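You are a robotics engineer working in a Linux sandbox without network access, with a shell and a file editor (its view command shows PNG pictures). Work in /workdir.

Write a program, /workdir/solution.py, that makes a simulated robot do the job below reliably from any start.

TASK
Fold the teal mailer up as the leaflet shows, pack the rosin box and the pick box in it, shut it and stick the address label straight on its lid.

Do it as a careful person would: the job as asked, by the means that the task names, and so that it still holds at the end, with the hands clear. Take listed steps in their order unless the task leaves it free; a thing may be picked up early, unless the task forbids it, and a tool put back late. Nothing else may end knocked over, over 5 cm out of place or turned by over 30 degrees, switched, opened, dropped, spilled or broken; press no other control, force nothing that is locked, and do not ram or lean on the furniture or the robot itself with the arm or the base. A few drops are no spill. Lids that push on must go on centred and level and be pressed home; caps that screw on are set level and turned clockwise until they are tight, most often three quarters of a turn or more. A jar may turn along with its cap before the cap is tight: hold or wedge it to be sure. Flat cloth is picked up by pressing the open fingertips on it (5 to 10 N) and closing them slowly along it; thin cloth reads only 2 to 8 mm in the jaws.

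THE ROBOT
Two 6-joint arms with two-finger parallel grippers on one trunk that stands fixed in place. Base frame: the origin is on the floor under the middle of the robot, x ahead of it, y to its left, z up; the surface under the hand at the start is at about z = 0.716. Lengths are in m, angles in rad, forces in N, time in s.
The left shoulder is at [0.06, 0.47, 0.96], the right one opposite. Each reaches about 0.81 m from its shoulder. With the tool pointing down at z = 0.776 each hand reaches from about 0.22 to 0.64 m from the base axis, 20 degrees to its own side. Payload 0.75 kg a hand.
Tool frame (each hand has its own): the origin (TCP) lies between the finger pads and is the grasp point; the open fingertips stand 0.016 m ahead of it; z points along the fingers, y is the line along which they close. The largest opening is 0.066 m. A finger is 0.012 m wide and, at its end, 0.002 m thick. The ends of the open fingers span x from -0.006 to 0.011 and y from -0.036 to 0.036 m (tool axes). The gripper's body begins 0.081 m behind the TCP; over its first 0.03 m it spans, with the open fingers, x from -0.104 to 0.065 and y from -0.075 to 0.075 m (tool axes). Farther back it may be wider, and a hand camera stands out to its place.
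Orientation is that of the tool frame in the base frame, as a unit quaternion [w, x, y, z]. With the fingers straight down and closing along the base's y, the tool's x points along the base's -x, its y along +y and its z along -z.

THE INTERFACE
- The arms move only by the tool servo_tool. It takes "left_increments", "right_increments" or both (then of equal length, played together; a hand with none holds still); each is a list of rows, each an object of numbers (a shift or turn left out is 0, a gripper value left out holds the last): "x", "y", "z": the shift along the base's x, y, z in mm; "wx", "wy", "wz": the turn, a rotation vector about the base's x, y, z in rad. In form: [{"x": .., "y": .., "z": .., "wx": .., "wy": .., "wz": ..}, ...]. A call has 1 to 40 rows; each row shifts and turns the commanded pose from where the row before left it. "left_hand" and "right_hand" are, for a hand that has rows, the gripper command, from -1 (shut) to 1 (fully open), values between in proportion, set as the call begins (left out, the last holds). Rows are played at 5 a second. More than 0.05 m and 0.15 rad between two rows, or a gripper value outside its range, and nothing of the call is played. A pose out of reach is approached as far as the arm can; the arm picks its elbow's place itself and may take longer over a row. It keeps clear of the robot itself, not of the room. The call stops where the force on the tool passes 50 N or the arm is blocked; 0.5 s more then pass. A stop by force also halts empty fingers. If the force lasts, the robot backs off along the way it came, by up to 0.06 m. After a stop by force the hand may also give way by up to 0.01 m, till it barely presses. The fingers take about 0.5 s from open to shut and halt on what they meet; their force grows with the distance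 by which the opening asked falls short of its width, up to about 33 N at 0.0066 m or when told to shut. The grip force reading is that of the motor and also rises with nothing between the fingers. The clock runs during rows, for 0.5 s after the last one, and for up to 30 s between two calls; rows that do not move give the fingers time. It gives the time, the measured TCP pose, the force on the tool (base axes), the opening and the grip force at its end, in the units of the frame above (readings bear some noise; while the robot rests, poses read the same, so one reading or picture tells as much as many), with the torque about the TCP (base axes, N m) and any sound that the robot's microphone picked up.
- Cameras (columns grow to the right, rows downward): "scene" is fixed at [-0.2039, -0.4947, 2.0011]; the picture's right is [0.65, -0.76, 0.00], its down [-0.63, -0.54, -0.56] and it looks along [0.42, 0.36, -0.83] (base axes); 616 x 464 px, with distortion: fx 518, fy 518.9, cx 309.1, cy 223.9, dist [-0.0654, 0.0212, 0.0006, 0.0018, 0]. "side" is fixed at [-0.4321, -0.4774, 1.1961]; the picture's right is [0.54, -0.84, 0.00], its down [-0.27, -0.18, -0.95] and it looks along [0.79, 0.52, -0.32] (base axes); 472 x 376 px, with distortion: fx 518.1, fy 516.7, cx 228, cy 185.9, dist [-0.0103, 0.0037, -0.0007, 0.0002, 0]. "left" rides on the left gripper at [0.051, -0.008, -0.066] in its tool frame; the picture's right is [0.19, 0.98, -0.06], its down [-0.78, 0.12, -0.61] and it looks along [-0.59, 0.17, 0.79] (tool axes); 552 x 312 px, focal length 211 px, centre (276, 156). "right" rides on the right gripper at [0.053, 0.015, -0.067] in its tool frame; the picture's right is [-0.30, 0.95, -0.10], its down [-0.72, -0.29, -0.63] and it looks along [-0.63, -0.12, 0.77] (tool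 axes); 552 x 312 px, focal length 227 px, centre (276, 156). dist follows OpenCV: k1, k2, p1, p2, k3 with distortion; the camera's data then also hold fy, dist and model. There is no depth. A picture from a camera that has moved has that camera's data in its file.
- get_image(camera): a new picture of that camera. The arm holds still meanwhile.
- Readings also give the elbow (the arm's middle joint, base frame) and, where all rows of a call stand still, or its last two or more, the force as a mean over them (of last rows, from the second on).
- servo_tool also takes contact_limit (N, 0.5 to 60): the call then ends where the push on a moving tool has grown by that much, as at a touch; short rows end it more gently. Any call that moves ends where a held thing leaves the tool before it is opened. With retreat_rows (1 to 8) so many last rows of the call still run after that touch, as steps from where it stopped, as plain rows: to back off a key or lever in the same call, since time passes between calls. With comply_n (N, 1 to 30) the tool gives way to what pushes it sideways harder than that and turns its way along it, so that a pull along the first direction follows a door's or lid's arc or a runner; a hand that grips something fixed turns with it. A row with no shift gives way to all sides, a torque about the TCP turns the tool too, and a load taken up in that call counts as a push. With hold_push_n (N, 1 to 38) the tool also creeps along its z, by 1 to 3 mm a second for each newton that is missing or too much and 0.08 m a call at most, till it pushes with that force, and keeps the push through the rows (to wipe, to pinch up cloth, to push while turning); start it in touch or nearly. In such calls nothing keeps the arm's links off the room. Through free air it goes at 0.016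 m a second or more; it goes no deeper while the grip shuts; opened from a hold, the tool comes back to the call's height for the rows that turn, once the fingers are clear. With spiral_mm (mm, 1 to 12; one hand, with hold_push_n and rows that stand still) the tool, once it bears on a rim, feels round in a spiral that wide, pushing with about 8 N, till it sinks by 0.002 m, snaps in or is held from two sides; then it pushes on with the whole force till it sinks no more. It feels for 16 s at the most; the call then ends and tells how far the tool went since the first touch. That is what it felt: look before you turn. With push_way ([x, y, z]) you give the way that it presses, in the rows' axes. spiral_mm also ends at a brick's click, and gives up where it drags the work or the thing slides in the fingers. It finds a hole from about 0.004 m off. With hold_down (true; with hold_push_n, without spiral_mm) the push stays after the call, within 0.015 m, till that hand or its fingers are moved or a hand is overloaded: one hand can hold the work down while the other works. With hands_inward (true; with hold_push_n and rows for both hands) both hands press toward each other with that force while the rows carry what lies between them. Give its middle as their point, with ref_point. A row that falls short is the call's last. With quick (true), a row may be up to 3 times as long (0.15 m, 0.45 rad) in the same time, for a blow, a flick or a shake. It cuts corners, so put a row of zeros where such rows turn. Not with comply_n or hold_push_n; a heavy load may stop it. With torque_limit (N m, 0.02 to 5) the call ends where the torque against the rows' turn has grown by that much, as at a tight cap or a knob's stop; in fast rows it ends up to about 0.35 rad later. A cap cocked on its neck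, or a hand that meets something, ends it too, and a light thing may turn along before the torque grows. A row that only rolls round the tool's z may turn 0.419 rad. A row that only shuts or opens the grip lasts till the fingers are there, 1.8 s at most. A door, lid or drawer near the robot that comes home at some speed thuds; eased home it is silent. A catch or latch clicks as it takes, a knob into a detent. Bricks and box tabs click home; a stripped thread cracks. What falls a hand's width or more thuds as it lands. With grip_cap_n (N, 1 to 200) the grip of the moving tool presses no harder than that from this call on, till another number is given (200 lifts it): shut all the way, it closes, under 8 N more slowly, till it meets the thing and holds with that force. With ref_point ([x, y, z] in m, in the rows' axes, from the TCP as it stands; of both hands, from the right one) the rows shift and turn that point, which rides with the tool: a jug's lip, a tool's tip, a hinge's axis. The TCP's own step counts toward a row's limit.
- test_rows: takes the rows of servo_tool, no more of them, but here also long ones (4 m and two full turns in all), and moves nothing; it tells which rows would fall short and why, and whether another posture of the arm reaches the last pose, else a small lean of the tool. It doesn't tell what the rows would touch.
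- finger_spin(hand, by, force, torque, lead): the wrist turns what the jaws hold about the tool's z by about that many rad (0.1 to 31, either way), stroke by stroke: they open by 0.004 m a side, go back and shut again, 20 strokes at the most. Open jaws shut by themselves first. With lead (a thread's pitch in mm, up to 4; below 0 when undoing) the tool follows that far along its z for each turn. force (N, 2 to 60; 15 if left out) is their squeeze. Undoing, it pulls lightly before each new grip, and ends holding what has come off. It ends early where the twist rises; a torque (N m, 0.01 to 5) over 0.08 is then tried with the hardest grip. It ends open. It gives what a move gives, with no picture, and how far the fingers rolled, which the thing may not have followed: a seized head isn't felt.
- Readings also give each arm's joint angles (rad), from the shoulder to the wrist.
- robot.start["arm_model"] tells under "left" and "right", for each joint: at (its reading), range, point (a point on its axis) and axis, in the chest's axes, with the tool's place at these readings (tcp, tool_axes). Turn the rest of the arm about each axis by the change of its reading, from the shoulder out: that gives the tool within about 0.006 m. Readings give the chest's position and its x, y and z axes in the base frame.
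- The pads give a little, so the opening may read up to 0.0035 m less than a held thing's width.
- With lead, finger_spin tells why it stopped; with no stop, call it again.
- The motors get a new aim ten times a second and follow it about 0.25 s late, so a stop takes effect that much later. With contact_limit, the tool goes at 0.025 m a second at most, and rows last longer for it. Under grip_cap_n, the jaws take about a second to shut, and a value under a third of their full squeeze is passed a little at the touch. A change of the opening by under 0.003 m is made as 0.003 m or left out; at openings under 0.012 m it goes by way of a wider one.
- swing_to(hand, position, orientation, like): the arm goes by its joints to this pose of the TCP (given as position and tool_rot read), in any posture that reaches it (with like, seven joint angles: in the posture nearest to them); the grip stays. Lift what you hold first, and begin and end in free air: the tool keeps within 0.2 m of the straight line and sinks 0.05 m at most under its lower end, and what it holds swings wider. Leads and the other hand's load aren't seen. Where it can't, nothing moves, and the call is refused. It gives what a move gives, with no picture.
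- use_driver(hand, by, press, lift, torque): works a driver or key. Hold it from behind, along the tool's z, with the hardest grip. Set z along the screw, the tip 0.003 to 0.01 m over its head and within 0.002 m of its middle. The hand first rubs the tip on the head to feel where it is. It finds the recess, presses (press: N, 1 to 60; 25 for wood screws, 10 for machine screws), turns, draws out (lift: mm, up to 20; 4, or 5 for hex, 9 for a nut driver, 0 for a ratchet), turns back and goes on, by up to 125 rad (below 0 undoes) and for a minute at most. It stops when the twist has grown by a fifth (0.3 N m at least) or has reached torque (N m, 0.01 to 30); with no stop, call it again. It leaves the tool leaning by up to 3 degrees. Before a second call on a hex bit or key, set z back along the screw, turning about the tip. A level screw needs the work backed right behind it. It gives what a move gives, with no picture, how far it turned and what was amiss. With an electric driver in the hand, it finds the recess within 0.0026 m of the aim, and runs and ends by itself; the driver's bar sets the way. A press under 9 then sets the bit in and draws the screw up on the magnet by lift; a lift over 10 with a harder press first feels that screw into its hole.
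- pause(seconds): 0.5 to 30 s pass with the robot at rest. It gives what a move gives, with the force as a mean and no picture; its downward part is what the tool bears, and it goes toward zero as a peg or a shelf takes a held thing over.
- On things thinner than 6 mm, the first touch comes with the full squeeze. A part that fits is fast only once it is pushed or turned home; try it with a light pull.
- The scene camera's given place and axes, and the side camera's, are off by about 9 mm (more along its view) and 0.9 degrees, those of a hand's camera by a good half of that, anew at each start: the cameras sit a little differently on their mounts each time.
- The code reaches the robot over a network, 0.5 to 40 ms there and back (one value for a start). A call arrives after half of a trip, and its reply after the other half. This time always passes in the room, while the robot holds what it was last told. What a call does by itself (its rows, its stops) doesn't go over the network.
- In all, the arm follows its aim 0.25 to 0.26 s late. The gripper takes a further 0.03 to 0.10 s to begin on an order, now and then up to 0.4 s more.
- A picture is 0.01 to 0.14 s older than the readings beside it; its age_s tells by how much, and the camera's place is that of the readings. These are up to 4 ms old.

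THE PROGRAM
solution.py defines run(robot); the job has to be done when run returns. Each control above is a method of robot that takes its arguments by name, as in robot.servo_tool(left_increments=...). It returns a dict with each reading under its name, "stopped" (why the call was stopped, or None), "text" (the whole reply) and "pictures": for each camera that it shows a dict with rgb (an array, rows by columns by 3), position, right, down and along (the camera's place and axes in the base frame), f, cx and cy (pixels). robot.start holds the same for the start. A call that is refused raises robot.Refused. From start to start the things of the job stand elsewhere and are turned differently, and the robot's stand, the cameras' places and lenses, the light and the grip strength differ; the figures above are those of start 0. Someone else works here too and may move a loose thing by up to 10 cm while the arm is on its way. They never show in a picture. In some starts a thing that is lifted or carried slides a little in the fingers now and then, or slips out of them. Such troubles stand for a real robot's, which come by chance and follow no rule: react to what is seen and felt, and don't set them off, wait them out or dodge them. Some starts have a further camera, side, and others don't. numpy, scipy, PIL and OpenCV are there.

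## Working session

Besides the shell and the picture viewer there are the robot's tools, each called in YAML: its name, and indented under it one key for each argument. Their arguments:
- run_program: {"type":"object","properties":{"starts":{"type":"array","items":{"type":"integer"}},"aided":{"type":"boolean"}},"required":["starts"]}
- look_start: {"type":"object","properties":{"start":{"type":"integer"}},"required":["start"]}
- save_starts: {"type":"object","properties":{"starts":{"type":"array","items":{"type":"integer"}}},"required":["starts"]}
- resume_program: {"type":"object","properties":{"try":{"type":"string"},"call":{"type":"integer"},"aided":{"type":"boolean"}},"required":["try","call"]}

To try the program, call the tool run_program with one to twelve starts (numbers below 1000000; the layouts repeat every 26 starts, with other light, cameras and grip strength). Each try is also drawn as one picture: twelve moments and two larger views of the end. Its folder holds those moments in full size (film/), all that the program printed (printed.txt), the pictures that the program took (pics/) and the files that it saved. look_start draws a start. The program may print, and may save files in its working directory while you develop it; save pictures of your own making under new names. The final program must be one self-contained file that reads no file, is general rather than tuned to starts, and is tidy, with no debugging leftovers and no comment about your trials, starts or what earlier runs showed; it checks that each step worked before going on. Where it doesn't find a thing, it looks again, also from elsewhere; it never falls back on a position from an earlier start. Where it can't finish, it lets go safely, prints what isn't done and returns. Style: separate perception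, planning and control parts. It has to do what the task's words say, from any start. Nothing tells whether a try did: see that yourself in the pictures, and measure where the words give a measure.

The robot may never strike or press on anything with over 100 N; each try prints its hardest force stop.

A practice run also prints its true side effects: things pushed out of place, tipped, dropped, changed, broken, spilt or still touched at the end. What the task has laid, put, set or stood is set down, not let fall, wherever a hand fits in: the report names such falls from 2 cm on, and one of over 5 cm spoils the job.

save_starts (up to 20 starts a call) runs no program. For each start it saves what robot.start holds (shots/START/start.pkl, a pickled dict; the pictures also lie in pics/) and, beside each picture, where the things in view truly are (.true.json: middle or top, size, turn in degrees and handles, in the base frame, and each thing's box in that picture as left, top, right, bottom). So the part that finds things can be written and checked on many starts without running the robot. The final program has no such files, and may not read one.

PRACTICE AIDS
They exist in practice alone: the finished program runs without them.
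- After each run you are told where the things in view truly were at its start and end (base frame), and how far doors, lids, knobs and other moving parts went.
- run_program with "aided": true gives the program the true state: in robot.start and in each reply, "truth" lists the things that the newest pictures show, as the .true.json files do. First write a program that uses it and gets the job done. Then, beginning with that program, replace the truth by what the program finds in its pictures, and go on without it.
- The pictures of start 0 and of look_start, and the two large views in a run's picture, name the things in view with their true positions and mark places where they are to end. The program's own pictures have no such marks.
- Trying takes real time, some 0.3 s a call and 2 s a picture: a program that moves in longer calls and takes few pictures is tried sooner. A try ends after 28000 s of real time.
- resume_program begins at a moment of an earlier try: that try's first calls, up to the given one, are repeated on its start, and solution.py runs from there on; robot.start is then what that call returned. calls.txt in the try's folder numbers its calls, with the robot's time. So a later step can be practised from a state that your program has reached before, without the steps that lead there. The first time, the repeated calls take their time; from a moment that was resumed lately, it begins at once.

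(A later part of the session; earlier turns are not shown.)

```bash
cd /workdir && wc -l src/*.py
```

```text
    97 src/a_geometry.py
   206 src/b_models.py
   636 src/c_perception.py
   209 src/d_control.py
   218 src/e_planning.py
   624 src/f_skills.py
   226 src/g_job.py
  2216 total
```

```bash
cd /workdir && cat src/g_job.py
```

```text
# ======================================================================================
# The job
# ======================================================================================

ASIDE = Place(300, -85, 260)
CALIBRATION = (Place(40, 50, 170, fore=-5, twist=90), Place(30, -10, 130, out=15, twist=63), Place(10, 40, 110),
               Place(115, 10, 70, out=25), Place(120, -50, 75, fore=-10, twist=-59), Place(100, -40, 60, out=10),
               Place(110, 60, 65, out=30, twist=90), Place(120, 0, 90, out=-5, twist=121),
               Place(100, -20, 200, out=10, fore=12, twist=100))
OVERLOOK = (Place(200, -45, 210), Place(350, -45, 210), Place(500, -65, 210))
TRIES = 5

# What shows that a step worked: the degrees at which its creases usually rest and by how much they may fall short,
# the number of tabs that have clicked home by then, and the box that is in the mailer.
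# A step that was cut short is done again, unless it can be done only once and has worked all the same.
# The step that lays the label also names the grip by which it is taken.
Step = namedtuple("Step", "words skill hands creases short clicks box once grip", defaults=({}, 0, 0, None, False, None))


class Job(Handling):
    def __init__(self, robot):
        world = World(robot.start)
        super().__init__(world, Arms(robot, world))
        self.done = 0

    def agenda(self):
        """The steps that are still to do, in the leaflet's order."""
        things = self.bench.things if self.bench else {}
        takers = {name: [plan_box_grip(self.room, name, things[name])[1]] if name in things else HANDS for name in BOXES}
        nearer = "left" if "feeder" in things and things["feeder"].p[1] > 0 else "right"
        labeller, grip = plan_label_grip(self.room, things["feeder"])[1:] if "feeder" in things else (nearer, LABEL_GRIPS[0])
        return [
            Step("raise the back wall", "raise_back_wall", HANDS, {"back": 41}, 16, once=True),
            Step("fold the back wall", "fold_back_wall", HANDS, {"back": 90}, 11),
            Step("fold the front wall", "fold_front_wall", HANDS, {"front": 89}, 11),
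            *[Step(f"fold the {side} ears in", "fold_ears", [side], {f"{side} front ear": 94, f"{side} back ear": 94}, 35)
              for side in HANDS],
            *[Step(f"roll the {side} side wall in", "fold_side", [side],
                   {f"{side} {part}": 90 for part in ("outer", "top", "inner")}, 20, clicks, once=True)
              for side, clicks in zip(HANDS, (2, 4))],
            *[Step(f"pack the {name}", "pack", takers[name], box=name, once=True) for name in BOX_SEATS],
            Step("fold the tuck flap", "fold_tuck", HANDS, {"tuck": 56}, 18),
            *[Step(f"fold the lid's {side} wing", "fold_wing", [side], {f"{side} wing": 94}, 16) for side in HANDS[::-1]],
            Step("shut the lid", "shut_lid", HANDS, {"lid": 91, "tuck": 88}, 7),
            Step("find the label", "find_label", [nearer]),
            Step("lay the label on the lid", "lay_label", [labeller], grip=grip),
            Step("press the label down", "press_label", [OTHER[labeller]]),
        ][self.done:]

    # ---- looking -----------------------------------------------------------------------

    def ahead(self, x=0.385, y=0.0):
        """The hands in the frame that a mailer lying square in front of the robot would have."""
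        return self.at(Pose([x, y, self.world.mailer.p[2]]).turned(-np.pi / 2))

    def tour(self, hand, hands, places):
        """A picture from each of the places that the hand can reach."""
        for place in places:
            try:
                hands.fly(hand, place, opening=66)
            except Trouble:
                continue
            yield self.arms.look(hand)
        self.ahead().fly(hand, ASIDE)

    def overlook(self):
        """Pictures of the whole table."""
        views = [view for hand in HANDS for view in self.tour(hand, self.ahead(), OVERLOOK)]
        return views + [self.arms.look(camera) for camera in self.world.fixed]

    def calibrate(self):
        """Learn the errors of arms and cameras from views of the flat blank. Gives the widest of these views."""
        world, arms = self.world, self.arms
        arms.move({hand: self.ahead().poses(hand, [ASIDE]) for hand in HANDS}, free=True)
        views = [arms.look(camera) for camera in (*world.fixed, *HANDS)]
        score, pose = locate_blank(world, views)
        if score <= 0.5:
            score, pose = locate_blank(world, self.overlook())
        self.check(score > 0.5, "the mailer is not in sight")
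        world.assume_mailer(pose, 12 * MM, 0.05)
        wide = {view.camera: view for view in views}
        for camera in world.fixed:
            world.see_mailer(wide[camera])
        over = self.ahead(*np.clip(pose([0, 0.03, 0])[:2], (0.32, -0.08), (0.37, 0.06)))
        for hand in HANDS:
            for count, view in enumerate(self.tour(hand, over, CALIBRATION)):
                if count < 2:
                    world.see_fingers(view)
                good, sought = world.see_mailer(view, 0.45)
                if good < 0.45 * sought:
                    self.survey(hand)
                wide[hand] = view
        return list(wide.values())

    def look_around(self, earlier=()):
        """Find the things on the table from above."""
        bench, views = self.bench, self.overlook()
        bench.map_table([*views, *earlier])
        if earlier:
            bench.find_stand()
            bench.find_wall()
        bench.find_feeder(views)
        for name in self.loose_boxes():
            bench.find_box(name, views)

    def loose_boxes(self):
        return [step.box for step in self.agenda() if step.box]

    def prepare(self):
        views = self.calibrate()
        self.bench = Bench(self.world, views)
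        self.look_around(views)

    # ---- making room -------------------------------------------------------------------

    def park(self):
        for hand in HANDS:
            options = [(hand, [PARKED.moved(x=x, y=y)]) for x, y in ((0, 0), (-40, -40), (40, 0), (0, 50), (-70, -70))]
            self.fly(hand, *roomiest(self.room, options, 66, [self.world.mailer])[1], opening=66)

    def clear_boxes(self, busy):
        """Carry the boxes out of the work area. Returns whether any lay in it."""
        things = self.bench.things
        grips = {name: plan_box_grip(self.room, name, things[name]) for name in self.loose_boxes()
                 if name in things and busy.query(things[name].p[:2])[0] < np.hypot(*BOXES[name][:2]) / 2 + 0.025}
        for name in sorted(grips, key=lambda name: -grips[name][0]):
            hand = grips[name][1]
            self.take_box(hand, name)
            spot = plan_parking(self.room, self.bench, busy, name, hand, things[name]) or things[name]
            self.move_box(hand, spot)
            things[name] = spot
        return bool(grips)

    def make_room(self, steps):
        """Clear the boxes away and slide the mailer until the first of the steps has room. Gives the hand for it."""
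        sweeps = rehearse(self.world, steps)
        for _ in range(5):
            plan = plan_stations(self.room, sweeps)
            station, hand = plan[0]
            if (station or not steps[0].box) and self.clear_boxes(work_area(self.world, plan, sweeps)) and not station:
                self.park()
            if not station:
                break
            for goal in plan_slide(self.room, station):
                self.drag(goal)
                self.park()
                self.survey(*HANDS)
        return hand

    # ---- doing the steps ---------------------------------------------------------------

    def back_off(self):
        """Set down what is held, let go, and draw the hands out the way that they point; a hand that holds the mailer goes last."""
        for hand, (frame, width) in list(self.carried.items()):
            with suppress(Trouble):
                if abs(self.grip(hand, 0) - width) < 5:
                    self.arms.move({hand: self.world.tip(hand).shifted(40 * MM * EZ)}, carrying=True)
                    self.move_box(hand, frame)
        self.carried.clear()
        for hand in sorted(HANDS, key=self.force):
            tip = self.world.tip(hand)
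            clear = tip.shifted(10 * MM * EZ - 75 * MM * tip.R[:, 2])
            with suppress(Trouble):
                self.arms.move({hand: [tip, tip.shifted(4 * MM * EZ), clear]}, speed=0.06,
                               grip={hand: self.world.opening[hand] + 22 * MM}, grip_cap_n=200)
            with suppress(Trouble):
                self.ahead().fly(hand, ASIDE, opening=66)

    def inspect(self, step):
        """Look whether the step has had its effect. Gives the pictures."""
        self.expect(step.creases, 4)
        doubtful = step.creases and not 0 < step.clicks <= self.clicks()
        views = self.survey(*HANDS, guesses=[{name: share * angle for name, angle in step.creases.items()}
                                             for share in (0.05, 0.55) if doubtful])
        for name, angle in step.creases.items():
            self.check(self.angle(name) > angle - step.short, f"the {name} crease is at {self.angle(name):.0f} degrees")
        self.check(self.clicks() >= step.clicks, "a tab has not clicked into its slot")
        self.check(not step.box or self.bench.packed(step.box), f"the {step.box} is not in the mailer")
        return views

    def recover(self, step, begun):
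        """Get clear and take stock after some trouble. Returns whether the step can count as done."""
        self.back_off()
        with suppress(Trouble):
            self.survey(*HANDS, guesses=[step.creases] * begun)
        try:
            self.look_around()
            self.park()
            return begun and bool(self.inspect(step)) and step.once
        except Trouble:
            return False

    def do_next_step(self):
        begun = False
        for tries_left in reversed(range(TRIES)):
            steps = self.agenda()
            try:
                hand = self.make_room(steps)
                begun = True
                self.perform(steps[0], hand)
                views = self.inspect(steps[0])
                for name in set(self.loose_boxes()) - {steps[0].box}:
                    self.bench.follow_box(name, views)
                break
            except Trouble as trouble:
                if not tries_left:
                    raise
                print(f"Trying again to {steps[0].words}: {trouble}.")
                if self.recover(steps[0], begun):
                    break
        self.done += 1

    def work(self):
        self.prepare()
        while self.agenda():
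            self.do_next_step()


def run(robot):
    job = Job(robot)
    try:
        job.work()
        print("Done: the mailer is folded, packed, shut and labelled.")
    except (Trouble, robot.Refused) as trouble:
        job.back_off()
        print(f"Stopped: {trouble}. Not done: {', '.join(step.words for step in job.agenda())}.")
```

```bash
cd /workdir && sed -n 1,330p src/f_skills.py
```

```text
# ======================================================================================
# Skills: what the hands do
# ======================================================================================

PARKED = Place(225, -72, 150, out=12, fore=10, twist=20)
BITE = 57.5         # an opening (mm) a little short of a flap's length, so that a finger that slips stops soon
HOLD_FORCE = 38     # as the robot reads it, with the joints' friction
HOLD_FLOOR = Place(40, -15, 5, out=44)
HOLD_FLAP = Place(146, 0, 5, out=44)
HOLD_WALL = Place(72, -12, 69, out=74)
HOLD_RIM = Place(86.5, -4, 69, out=60)
BOX_SEATS = {"pick box": Pose([27 * MM, 1 * MM, CARD / 2]), "rosin box": Pose([-29 * MM, 1 * MM, CARD / 2])}
LABEL_SEAT = Pose([20 * MM, 1 * MM, 64.5 * MM])
LABEL_WATCH = Place(75, 0, 43, out=8)


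class Hands:
    """Moves the hands through places in a frame: the mailer's, unless another is given."""

    def __init__(self, world, arms):
        self.world, self.arms, self.bench, self.frame = world, arms, None, None

    @property
    def room(self):
        return Room(self.world, self.bench.things)

    def at(self, frame):
        twin = copy.copy(self)
        twin.frame = frame
        return twin

    def poses(self, hand, places):
        return [(self.frame or self.world.mailer) * place.pose(hand) for place in places]

    def go(self, hand, *places, opening=None, **options):
        turn = (self.frame or self.world.mailer).R
        self.arms.move({hand: self.poses(hand, places)}, push={hand: [(place.wrench(hand) @ turn.T).ravel() for place in places]},
                       grip=None if opening is None else {hand: opening * MM}, **options)

    def fly(self, hand, first, *places, opening=None, **options):
        poses = self.poses(hand, (first, *places))
        self.arms.move({hand: self.arms.swing(hand, poses[0]) + poses[1:]}, speed=0.2, free=True,
                       grip=None if opening is None else {hand: opening * MM}, **options)

    def settle(self, hand, *places, within=1.5, opening=None, **options):
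        self.arms.reach({hand: self.poses(hand, places)}, within * MM,
                        grip=None if opening is None else {hand: opening * MM}, **options)

    def point(self, hand, place):
        """Where the point of the hand that the place speaks of is now (mailer's frame, mm, as for the right hand)."""
        on_hand = place.pose(hand).inverse()(place.but(aside=0).pose(hand).p)
        return (self.world.mailer.inverse() * self.world.tip(hand))(on_hand) * [SIDE[hand], 1, 1] / MM

    def grip(self, hand, opening, **options):
        return self.arms.grip(hand, opening * MM, **options) / MM

    def force(self, hand):
        return self.arms.force(hand)

    def wait(self, seconds):
        self.arms.robot.pause(seconds=seconds)

    def clicks(self):
        return self.arms.heard.count("click")

    def survey(self, *hands, guesses=()):
        """Find the mailer and its creases anew, with the fixed cameras and those of these hands."""
        views = [self.arms.look(camera) for camera in (*self.world.fixed, *hands)]
        raised = ["front"] if self.angle("front") > 45 else []
        raised += ["back", "lid", "tuck", "left wing", "right wing"] if self.angle("back") > 15 else []
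        guesses = [{name: self.angle(name) for name in raised} | guess for guess in ({}, *guesses)]
        self.check(self.world.find_mailer(views, list(filter(None, guesses))), "the mailer does not look as it should")
        return views

    def aim(self, hand):
        """A last look before the hand touches the mailer."""
        before = self.world.mailer
        self.survey(hand)
        self.check(np.linalg.norm(before.twist_to(self.world.mailer) * [1, 1, 0, 0, 0, 0.15]) < 25 * MM, "the mailer has moved")

    def expect(self, degrees, spread=8):
        self.world.assume_creases(degrees, spread)

    def angle(self, crease):
        return self.world.creases[crease] / DEG

    def check(self, condition, complaint):
        if not condition:
            raise Trouble(complaint)


class Folding(Hands):
    """The folding steps. Each begins and ends with both hands parked beside the mailer."""

    def stands(self, side):
        return bool(self.angle(side + " outer") > 70)

    def hold_place(self, hand):
        return HOLD_WALL if self.stands(hand) else HOLD_FLAP

    @staticmethod
    def above(place):
        return place.moved(x=60, y=-15, z=30) if place.values["z"] > 50 else place.moved(x=5, z=100)

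    def hold(self, hand, place=None):
        place = place or self.hold_place(hand)
        self.fly(hand, self.above(place), place.moved(z=10), opening=50 if place is HOLD_WALL else 60)
        press = 10
        self.go(hand, place, place.but(press=press), speed=0.04)
        for _ in range(2):
            press += (HOLD_FORCE - self.force(hand)) / 2.5
            self.go(hand, place.but(press=press))

    def unhold(self, hand, place=None):
        place = place or self.hold_place(hand)
        self.go(hand, place, place.moved(z=5), place.moved(z=15), self.above(place))
        self.fly(hand, PARKED, opening=66)

    def let_go(self, hand, held=None):
        self.fly(hand, PARKED, opening=66)
        self.unhold(OTHER[hand], held)

    def pinch(self, hand, pivot, lean, way, force=19):
        """One finger presses at the pivot, the other bites a flat flap's edge and lifts it. Returns whether it held."""
        def leaning(angle, opening=66, press=0):
            return pivot.but(**{lean: way * angle}, press=press, aside=np.sign(pivot.values["aside"]) * opening / 2)

        self.fly(hand, pivot.moved(z=100), pivot.moved(z=30), opening=66)
        self.aim(hand)
        self.settle(hand, pivot.moved(z=5))
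        self.go(hand, pivot, pivot.but(press=16), speed=0.03)
        card = self.point(hand, pivot)[2]
        self.go(hand, leaning(-4.2, press=16))
        table = self.point(hand, leaning(0, -66))[2]
        level = np.clip((table - card) / 66 / DEG, -3.2, -2) + 0.2
        self.go(hand, leaning(level, press=15), leaning(level, press=force))
        self.grip(hand, BITE, grip_cap_n=9)
        lifting = [leaning(level + lift, 61, force + lift) for lift in (0.3, 0.6, 0.9, 1.2)]
        pivot = pivot.moved(**{"y": -3 * way} if lean == "fore" else {"x": -3})
        self.go(hand, *lifting, *[leaning(angle, 61, force + 1) for angle in range(23)])
        opening = self.grip(hand, BITE)
        self.go(hand, leaning(22, press=8), leaning(22), leaning(22).moved(z=5), leaning(22).moved(z=60), opening=66, grip_cap_n=200)
        return BITE + 0.7 < opening < 64.5

    def pinch_up(self, *how):
        """Raise a flat flap by the few degrees that let a finger under it."""
        for _ in range(3):
            if self.pinch(*how):
                break

    def raise_back_wall(self, hand):
        """Hook a finger behind the back ear and lift the wall by it."""
        self.hold(OTHER[hand], HOLD_FLOOR)
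        if self.angle("back") < 10:
            self.pinch_up(hand, Place(100, 51.3, 1.5, aside=-33), "fore", 1, 30)
            self.expect({"back": 4, hand + " back ear": 0}, 3)
        raised = self.angle("back")
        reach, height = polar(65.2, raised)
        hook = Place(107, 54 + reach, max(height - 10, -1), out=5, fore=-6, aside=27)
        self.fly(hand, hook.moved(z=60), hook.moved(z=40), opening=54)
        self.aim(hand)
        self.settle(hand, hook.moved(z=15), hook.moved(z=3))
        path = [hook.but(press=3), hook.moved(y=-9, forward=2.5), hook.moved(y=-9, z=1, forward=2.5)]
        for angle in np.linspace(raised + 11, 88, 7):
            fore = max(-6, angle - 68)
            reach, height = polar(61, angle) - polar(np.interp(angle, (45, 75), (2, 7)), 85 + fore)
            path.append(hook.but(x=105, y=51 + reach, z=height, fore=fore, out=np.interp(angle, (15, 60), (5, 22)), forward=2.5))
        self.go(hand, *path)
        self.wait(6)
        back = [place.moved(y=1, z=4).but(forward=0) for place in path[:-5:-1]]
        self.go(hand, *back, back[-1].moved(x=8, z=31), back[-1].moved(x=70, y=-30, z=71))
        self.expect({hand + " back ear": 10})
        self.let_go(hand, HOLD_FLOOR)

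    def fold_back_wall(self, hand):
        def pushing(angle):
            reach, height = polar(np.interp(angle, (45, 110), (90, 63)), angle) - polar(4, angle + 90)
            return Place(np.interp(angle, (45, 110), (66, 71)), 54 + reach, height, out=np.interp(angle, (130, 160), (66, 58)))

        self.hold(OTHER[hand])
        behind = pushing(45).but(y=180, z=32, out=64)
        self.fly(hand, behind.moved(x=120, y=-60, z=70), opening=0)
        self.aim(hand)
        self.go(hand, behind.moved(x=85, z=10), behind, free=True)
        self.go(hand, behind.but(y=155, z=58), *map(pushing, np.linspace(45, 163, 14)), pushing(163).but(press=4))
        self.wait(20)
        self.go(hand, *map(pushing, np.linspace(150, 75, 7)), pushing(75).moved(y=35), pushing(75).moved(x=110, y=35, z=20))
        self.expect({"left back ear": -15, "right back ear": -15})
        self.expect({"lid": 0, "tuck": 0, "left wing": 0, "right wing": 0}, 3)
        self.let_go(hand)

    def fold_front_wall(self, hand):
        if self.angle("front") < 45:
            self.expect({"front": 1}, 2)
            self.pinch_up(hand, Place(99, -51.3, 1.5, aside=33), "fore", -1)
            self.expect({"front": 6}, 4)
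        raised = min(self.angle("front"), 70)
        reach, height = polar(61, raised)
        hook = Place(-5, -60.3 - reach, max(height - 13, -1), out=5, fore=5, aside=-33)

        def pushing(angle):
            reach, height = polar(61, angle) - polar(13, max(angle, 60)) - polar(1.5, angle + 90)
            return hook.but(y=-52 - reach, z=height, out=8, fore=np.interp(angle, (30, 150), (5, 30)),
                            aside=-33 if angle < 70 else -22, forward=-1 if angle < 70 else 0)

        self.fly(hand, hook.moved(z=60, out=3), opening=66)
        self.hold(OTHER[hand])
        self.aim(hand)
        self.settle(hand, hook.moved(z=20), hook.moved(z=3))
        self.go(hand, hook.but(press=3), hook.moved(y=12, forward=-1.5), *map(pushing, np.arange(raised + 19, 69, 10)), speed=0.1)
        way_in, way_out = [], [pushing(85).but(y=-70, z=55), pushing(85).but(y=-78, z=75), pushing(85).but(x=100, y=-80, z=100)]
        for _ in range(3):
            before = self.world.mailer
            self.go(hand, *way_in, *map(pushing, range(75, 136, 10)), speed=0.1, opening=44)
            self.go(hand, *map(pushing, range(140, 166, 5)), *[pushing(165).but(press=press) for press in (1, 2, 3, 4)])
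            self.wait(12)
            self.go(hand, *map(pushing, range(165, 94, -10)), *way_out, speed=0.15)
            self.expect({"front": 87, "left front ear": -20, "right front ear": -20}, 12)
            self.survey(hand)
            if before.inverse()(self.world.mailer.p)[1] < 8 * MM:   # else the mailer gave way, and the push fell short
                break
            way_in = [way_out[1].moved(y=-15, z=5), way_out[0].moved(y=-18, z=-5)]
        self.let_go(hand)

    def fold_ears(self, hand):
        self.hold(OTHER[hand])
        self.aim(hand)
        for end in (1, -1):
            track = ((36, -26, 10, 46), (39, 0, 11, 47), (34, 22, 19, 52), (25, 35, 26, 55), (12, 40, 32, 58),
                     (-3, 38, 35, 60), (-16, 31, 36, 61), (-23, 19, 37, 62))
            path = [Place(90 + x, end * (54 - y), z, out=out, aside=-24 * end) for x, y, z, out in track]
            start = path[0].but(x=100, y=106 * end, z=16, out=50, aside=0)
            self.fly(hand, start.moved(x=55, z=100), start.moved(x=30, z=50), start, opening=0)
            self.go(hand, start.but(x=115, y=96 * end), path[0].but(aside=0), path[1].but(aside=0))
            self.go(hand, path[2], opening=48)
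            self.go(hand, *path[3:], speed=0.03)
            pinch = path[-1].but(y=end * 50, aside=0)
            self.go(hand, pinch, pinch, pinch, opening=9)
            self.wait(2)
            self.go(hand, *path[:2:-1], path[3].moved(x=22, z=15), path[3].moved(x=30, z=85), opening=48)
        self.expect({"front": 85, "back": 84}, 4)
        self.let_go(hand)

    def roll_side(self, hand):
        """Curl the side over and press its top flat, so that all three creases keep some of their bend."""
        if self.angle(hand + " inner") < 45:
            self.pinch_up(hand, Place(159, 0, 1.5, twist=-90, aside=33), "out", -1)
            self.expect({hand + " inner": 6}, 4)
        hook = Place(227, -8, 3, out=4, fore=4, twist=-90, aside=-33)
        self.fly(hand, hook.moved(z=45), opening=66)
        self.hold(OTHER[hand])
        self.aim(hand)
        self.go(hand, hook, free=True)
        curl = ((216, 3), (211, 22), (200, 45), (180, 73), (150, 92), (115, 104), (85, 104))
        self.go(hand, *[hook.but(x=x, z=z, fore=np.interp(x, (120, 200), (16, 4))) for x, z in curl])
        self.go(hand, hook.but(x=140, z=125, fore=16), hook.but(x=240, y=-20, z=135))
        top = Place(62, 15, 74, out=72)
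        self.fly(hand, top.but(x=215, z=130, out=25), top.but(x=200, z=62, out=30), opening=14)
        self.go(hand, top.but(x=165, z=62, out=38), top.but(x=135, z=80, out=50), top.but(x=100, z=98, out=66), top.but(x=70, z=97), top.but(z=85, press=2),
                top.but(press=10), speed=0.08)
        self.go(hand, top.but(z=68, press=20))
        self.wait(8)
        self.go(hand, top, top.moved(z=20), top.moved(x=80, z=50), top.moved(x=150, y=-30, z=70))
        self.expect({hand + " outer": 50, hand + " top": 53, hand + " inner": 36})

    def square_front(self, hand):
        """Nudge the front wall upright: if it leans out, its ears' corners prop up the side walls' tops."""
        nudge = Place(35, -53, 50, out=10, fore=10, aside=-22)
        self.fly(hand, nudge.but(x=120, y=-75, z=125), nudge.but(y=-78, z=90), nudge.but(y=-78), opening=44)
        self.go(hand, nudge, nudge, nudge.but(y=-70), speed=0.04)
        self.go(hand, nudge.but(y=-72, z=90), nudge.but(x=120, y=-70, z=125))

    def lock_side(self, hand):
        def pushing(angle):
            reach, height = polar(np.interp(angle, (50, 80), (62, 54)), angle) + polar(2.5, angle - 90)
            return Place(93.2 + reach, -3, height, out=17, fore=8, twist=-90, aside=-25)

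        def squeezing(lean, opening, depth):
            place = pushing(90).but(out=lean, aside=-opening / 2)
            x, z = np.array([96, 64.5]) - polar(depth, 90 - lean) - polar(0.089 * depth * (lean < 0), -lean)
            return place.but(x=max(x, 97) if lean > 0 else x, z=z)

        enough = 2 + 2 * self.stands(OTHER[hand])
        shut, astride = squeezing(-19, 21, 36), Place(89, -3, 32, out=-15, fore=8, twist=-90)
        if self.stands(hand):
            self.fly(hand, astride.but(x=130, y=-20, z=120, out=0), astride.but(z=80, out=0), squeezing(-10, 50, 20), opening=50)
        else:
            self.fly(hand, pushing(30).moved(x=80, z=100), pushing(30).moved(x=35, z=30), opening=50)
            self.go(hand, *map(pushing, (45, 55, 65, 76, 88)), squeezing(8, 50, 12), squeezing(-10, 50, 20))
        for lean, opening, depth in ((-24, 42, 32), (-24, 33, 34), (-22, 26, 35), (-19, 0, 36)):
            self.go(hand, squeezing(lean, max(opening, 21), depth), opening=opening)
        self.go(hand, shut, opening=0, grip_cap_n=8)
        for force in (12, 18, 23, 28, 33):
            if self.clicks() < enough:
                self.go(hand, shut.but(press=force, inward=-3))
        self.go(hand, shut.moved(z=4))
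        self.go(hand, astride, opening=40, grip_cap_n=200)
        self.go(hand, astride.but(z=45, out=-8), astride.but(z=80, out=0), astride.but(x=130, y=-20, z=120, out=0))
        self.check(self.clicks() >= enough, "the tabs did not click into their slots")

    def fold_side(self, hand):
        if self.angle(hand + " outer") < 25:
            self.roll_side(hand)
        else:
            self.hold(OTHER[hand])
            self.aim(hand)
        if not self.stands(OTHER[hand]):
            self.square_front(hand)
        self.lock_side(hand)
        self.expect({f"{hand} {end} ear": 90 for end in ("front", "back")}, 1)
        self.expect({"front": 89, "back": 89}, 2)
        self.let_go(hand)

    def fold_tuck(self, hand):
        """Take the tuck flap by its side edge and roll it over, leaving it springy enough to hold the lid shut."""
        self.hold(OTHER[hand])
        self.aim(hand)
        _, y, z = panel_poses(Pose(), self.world.creases)["tuck"](PANELS["tuck"].pivot) / MM
        first = max(0, self.angle("back") + self.angle("lid") + self.angle("tuck") - 90)

        def rolled(angle):
            up, ahead = polar(32, angle)
            return Place(54, y - ahead, z + up, out=90, twist=180, fore=angle)

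        self.fly(hand, rolled(first).but(x=150, y=0, z=230), rolled(first).but(x=105), opening=40)
        self.settle(hand, rolled(first))
        self.grip(hand, 0)
        self.go(hand, *[rolled(angle).moved(fore=min(angle, 12)) for angle in np.linspace(first + 10, 112, 11)], opening=0)
        self.go(hand, *map(rolled, np.linspace(102, 56, 6)))
        self.go(hand, rolled(56), rolled(56), rolled(56).but(x=100), rolled(56).moved(x=110, y=-30), opening=36)
```

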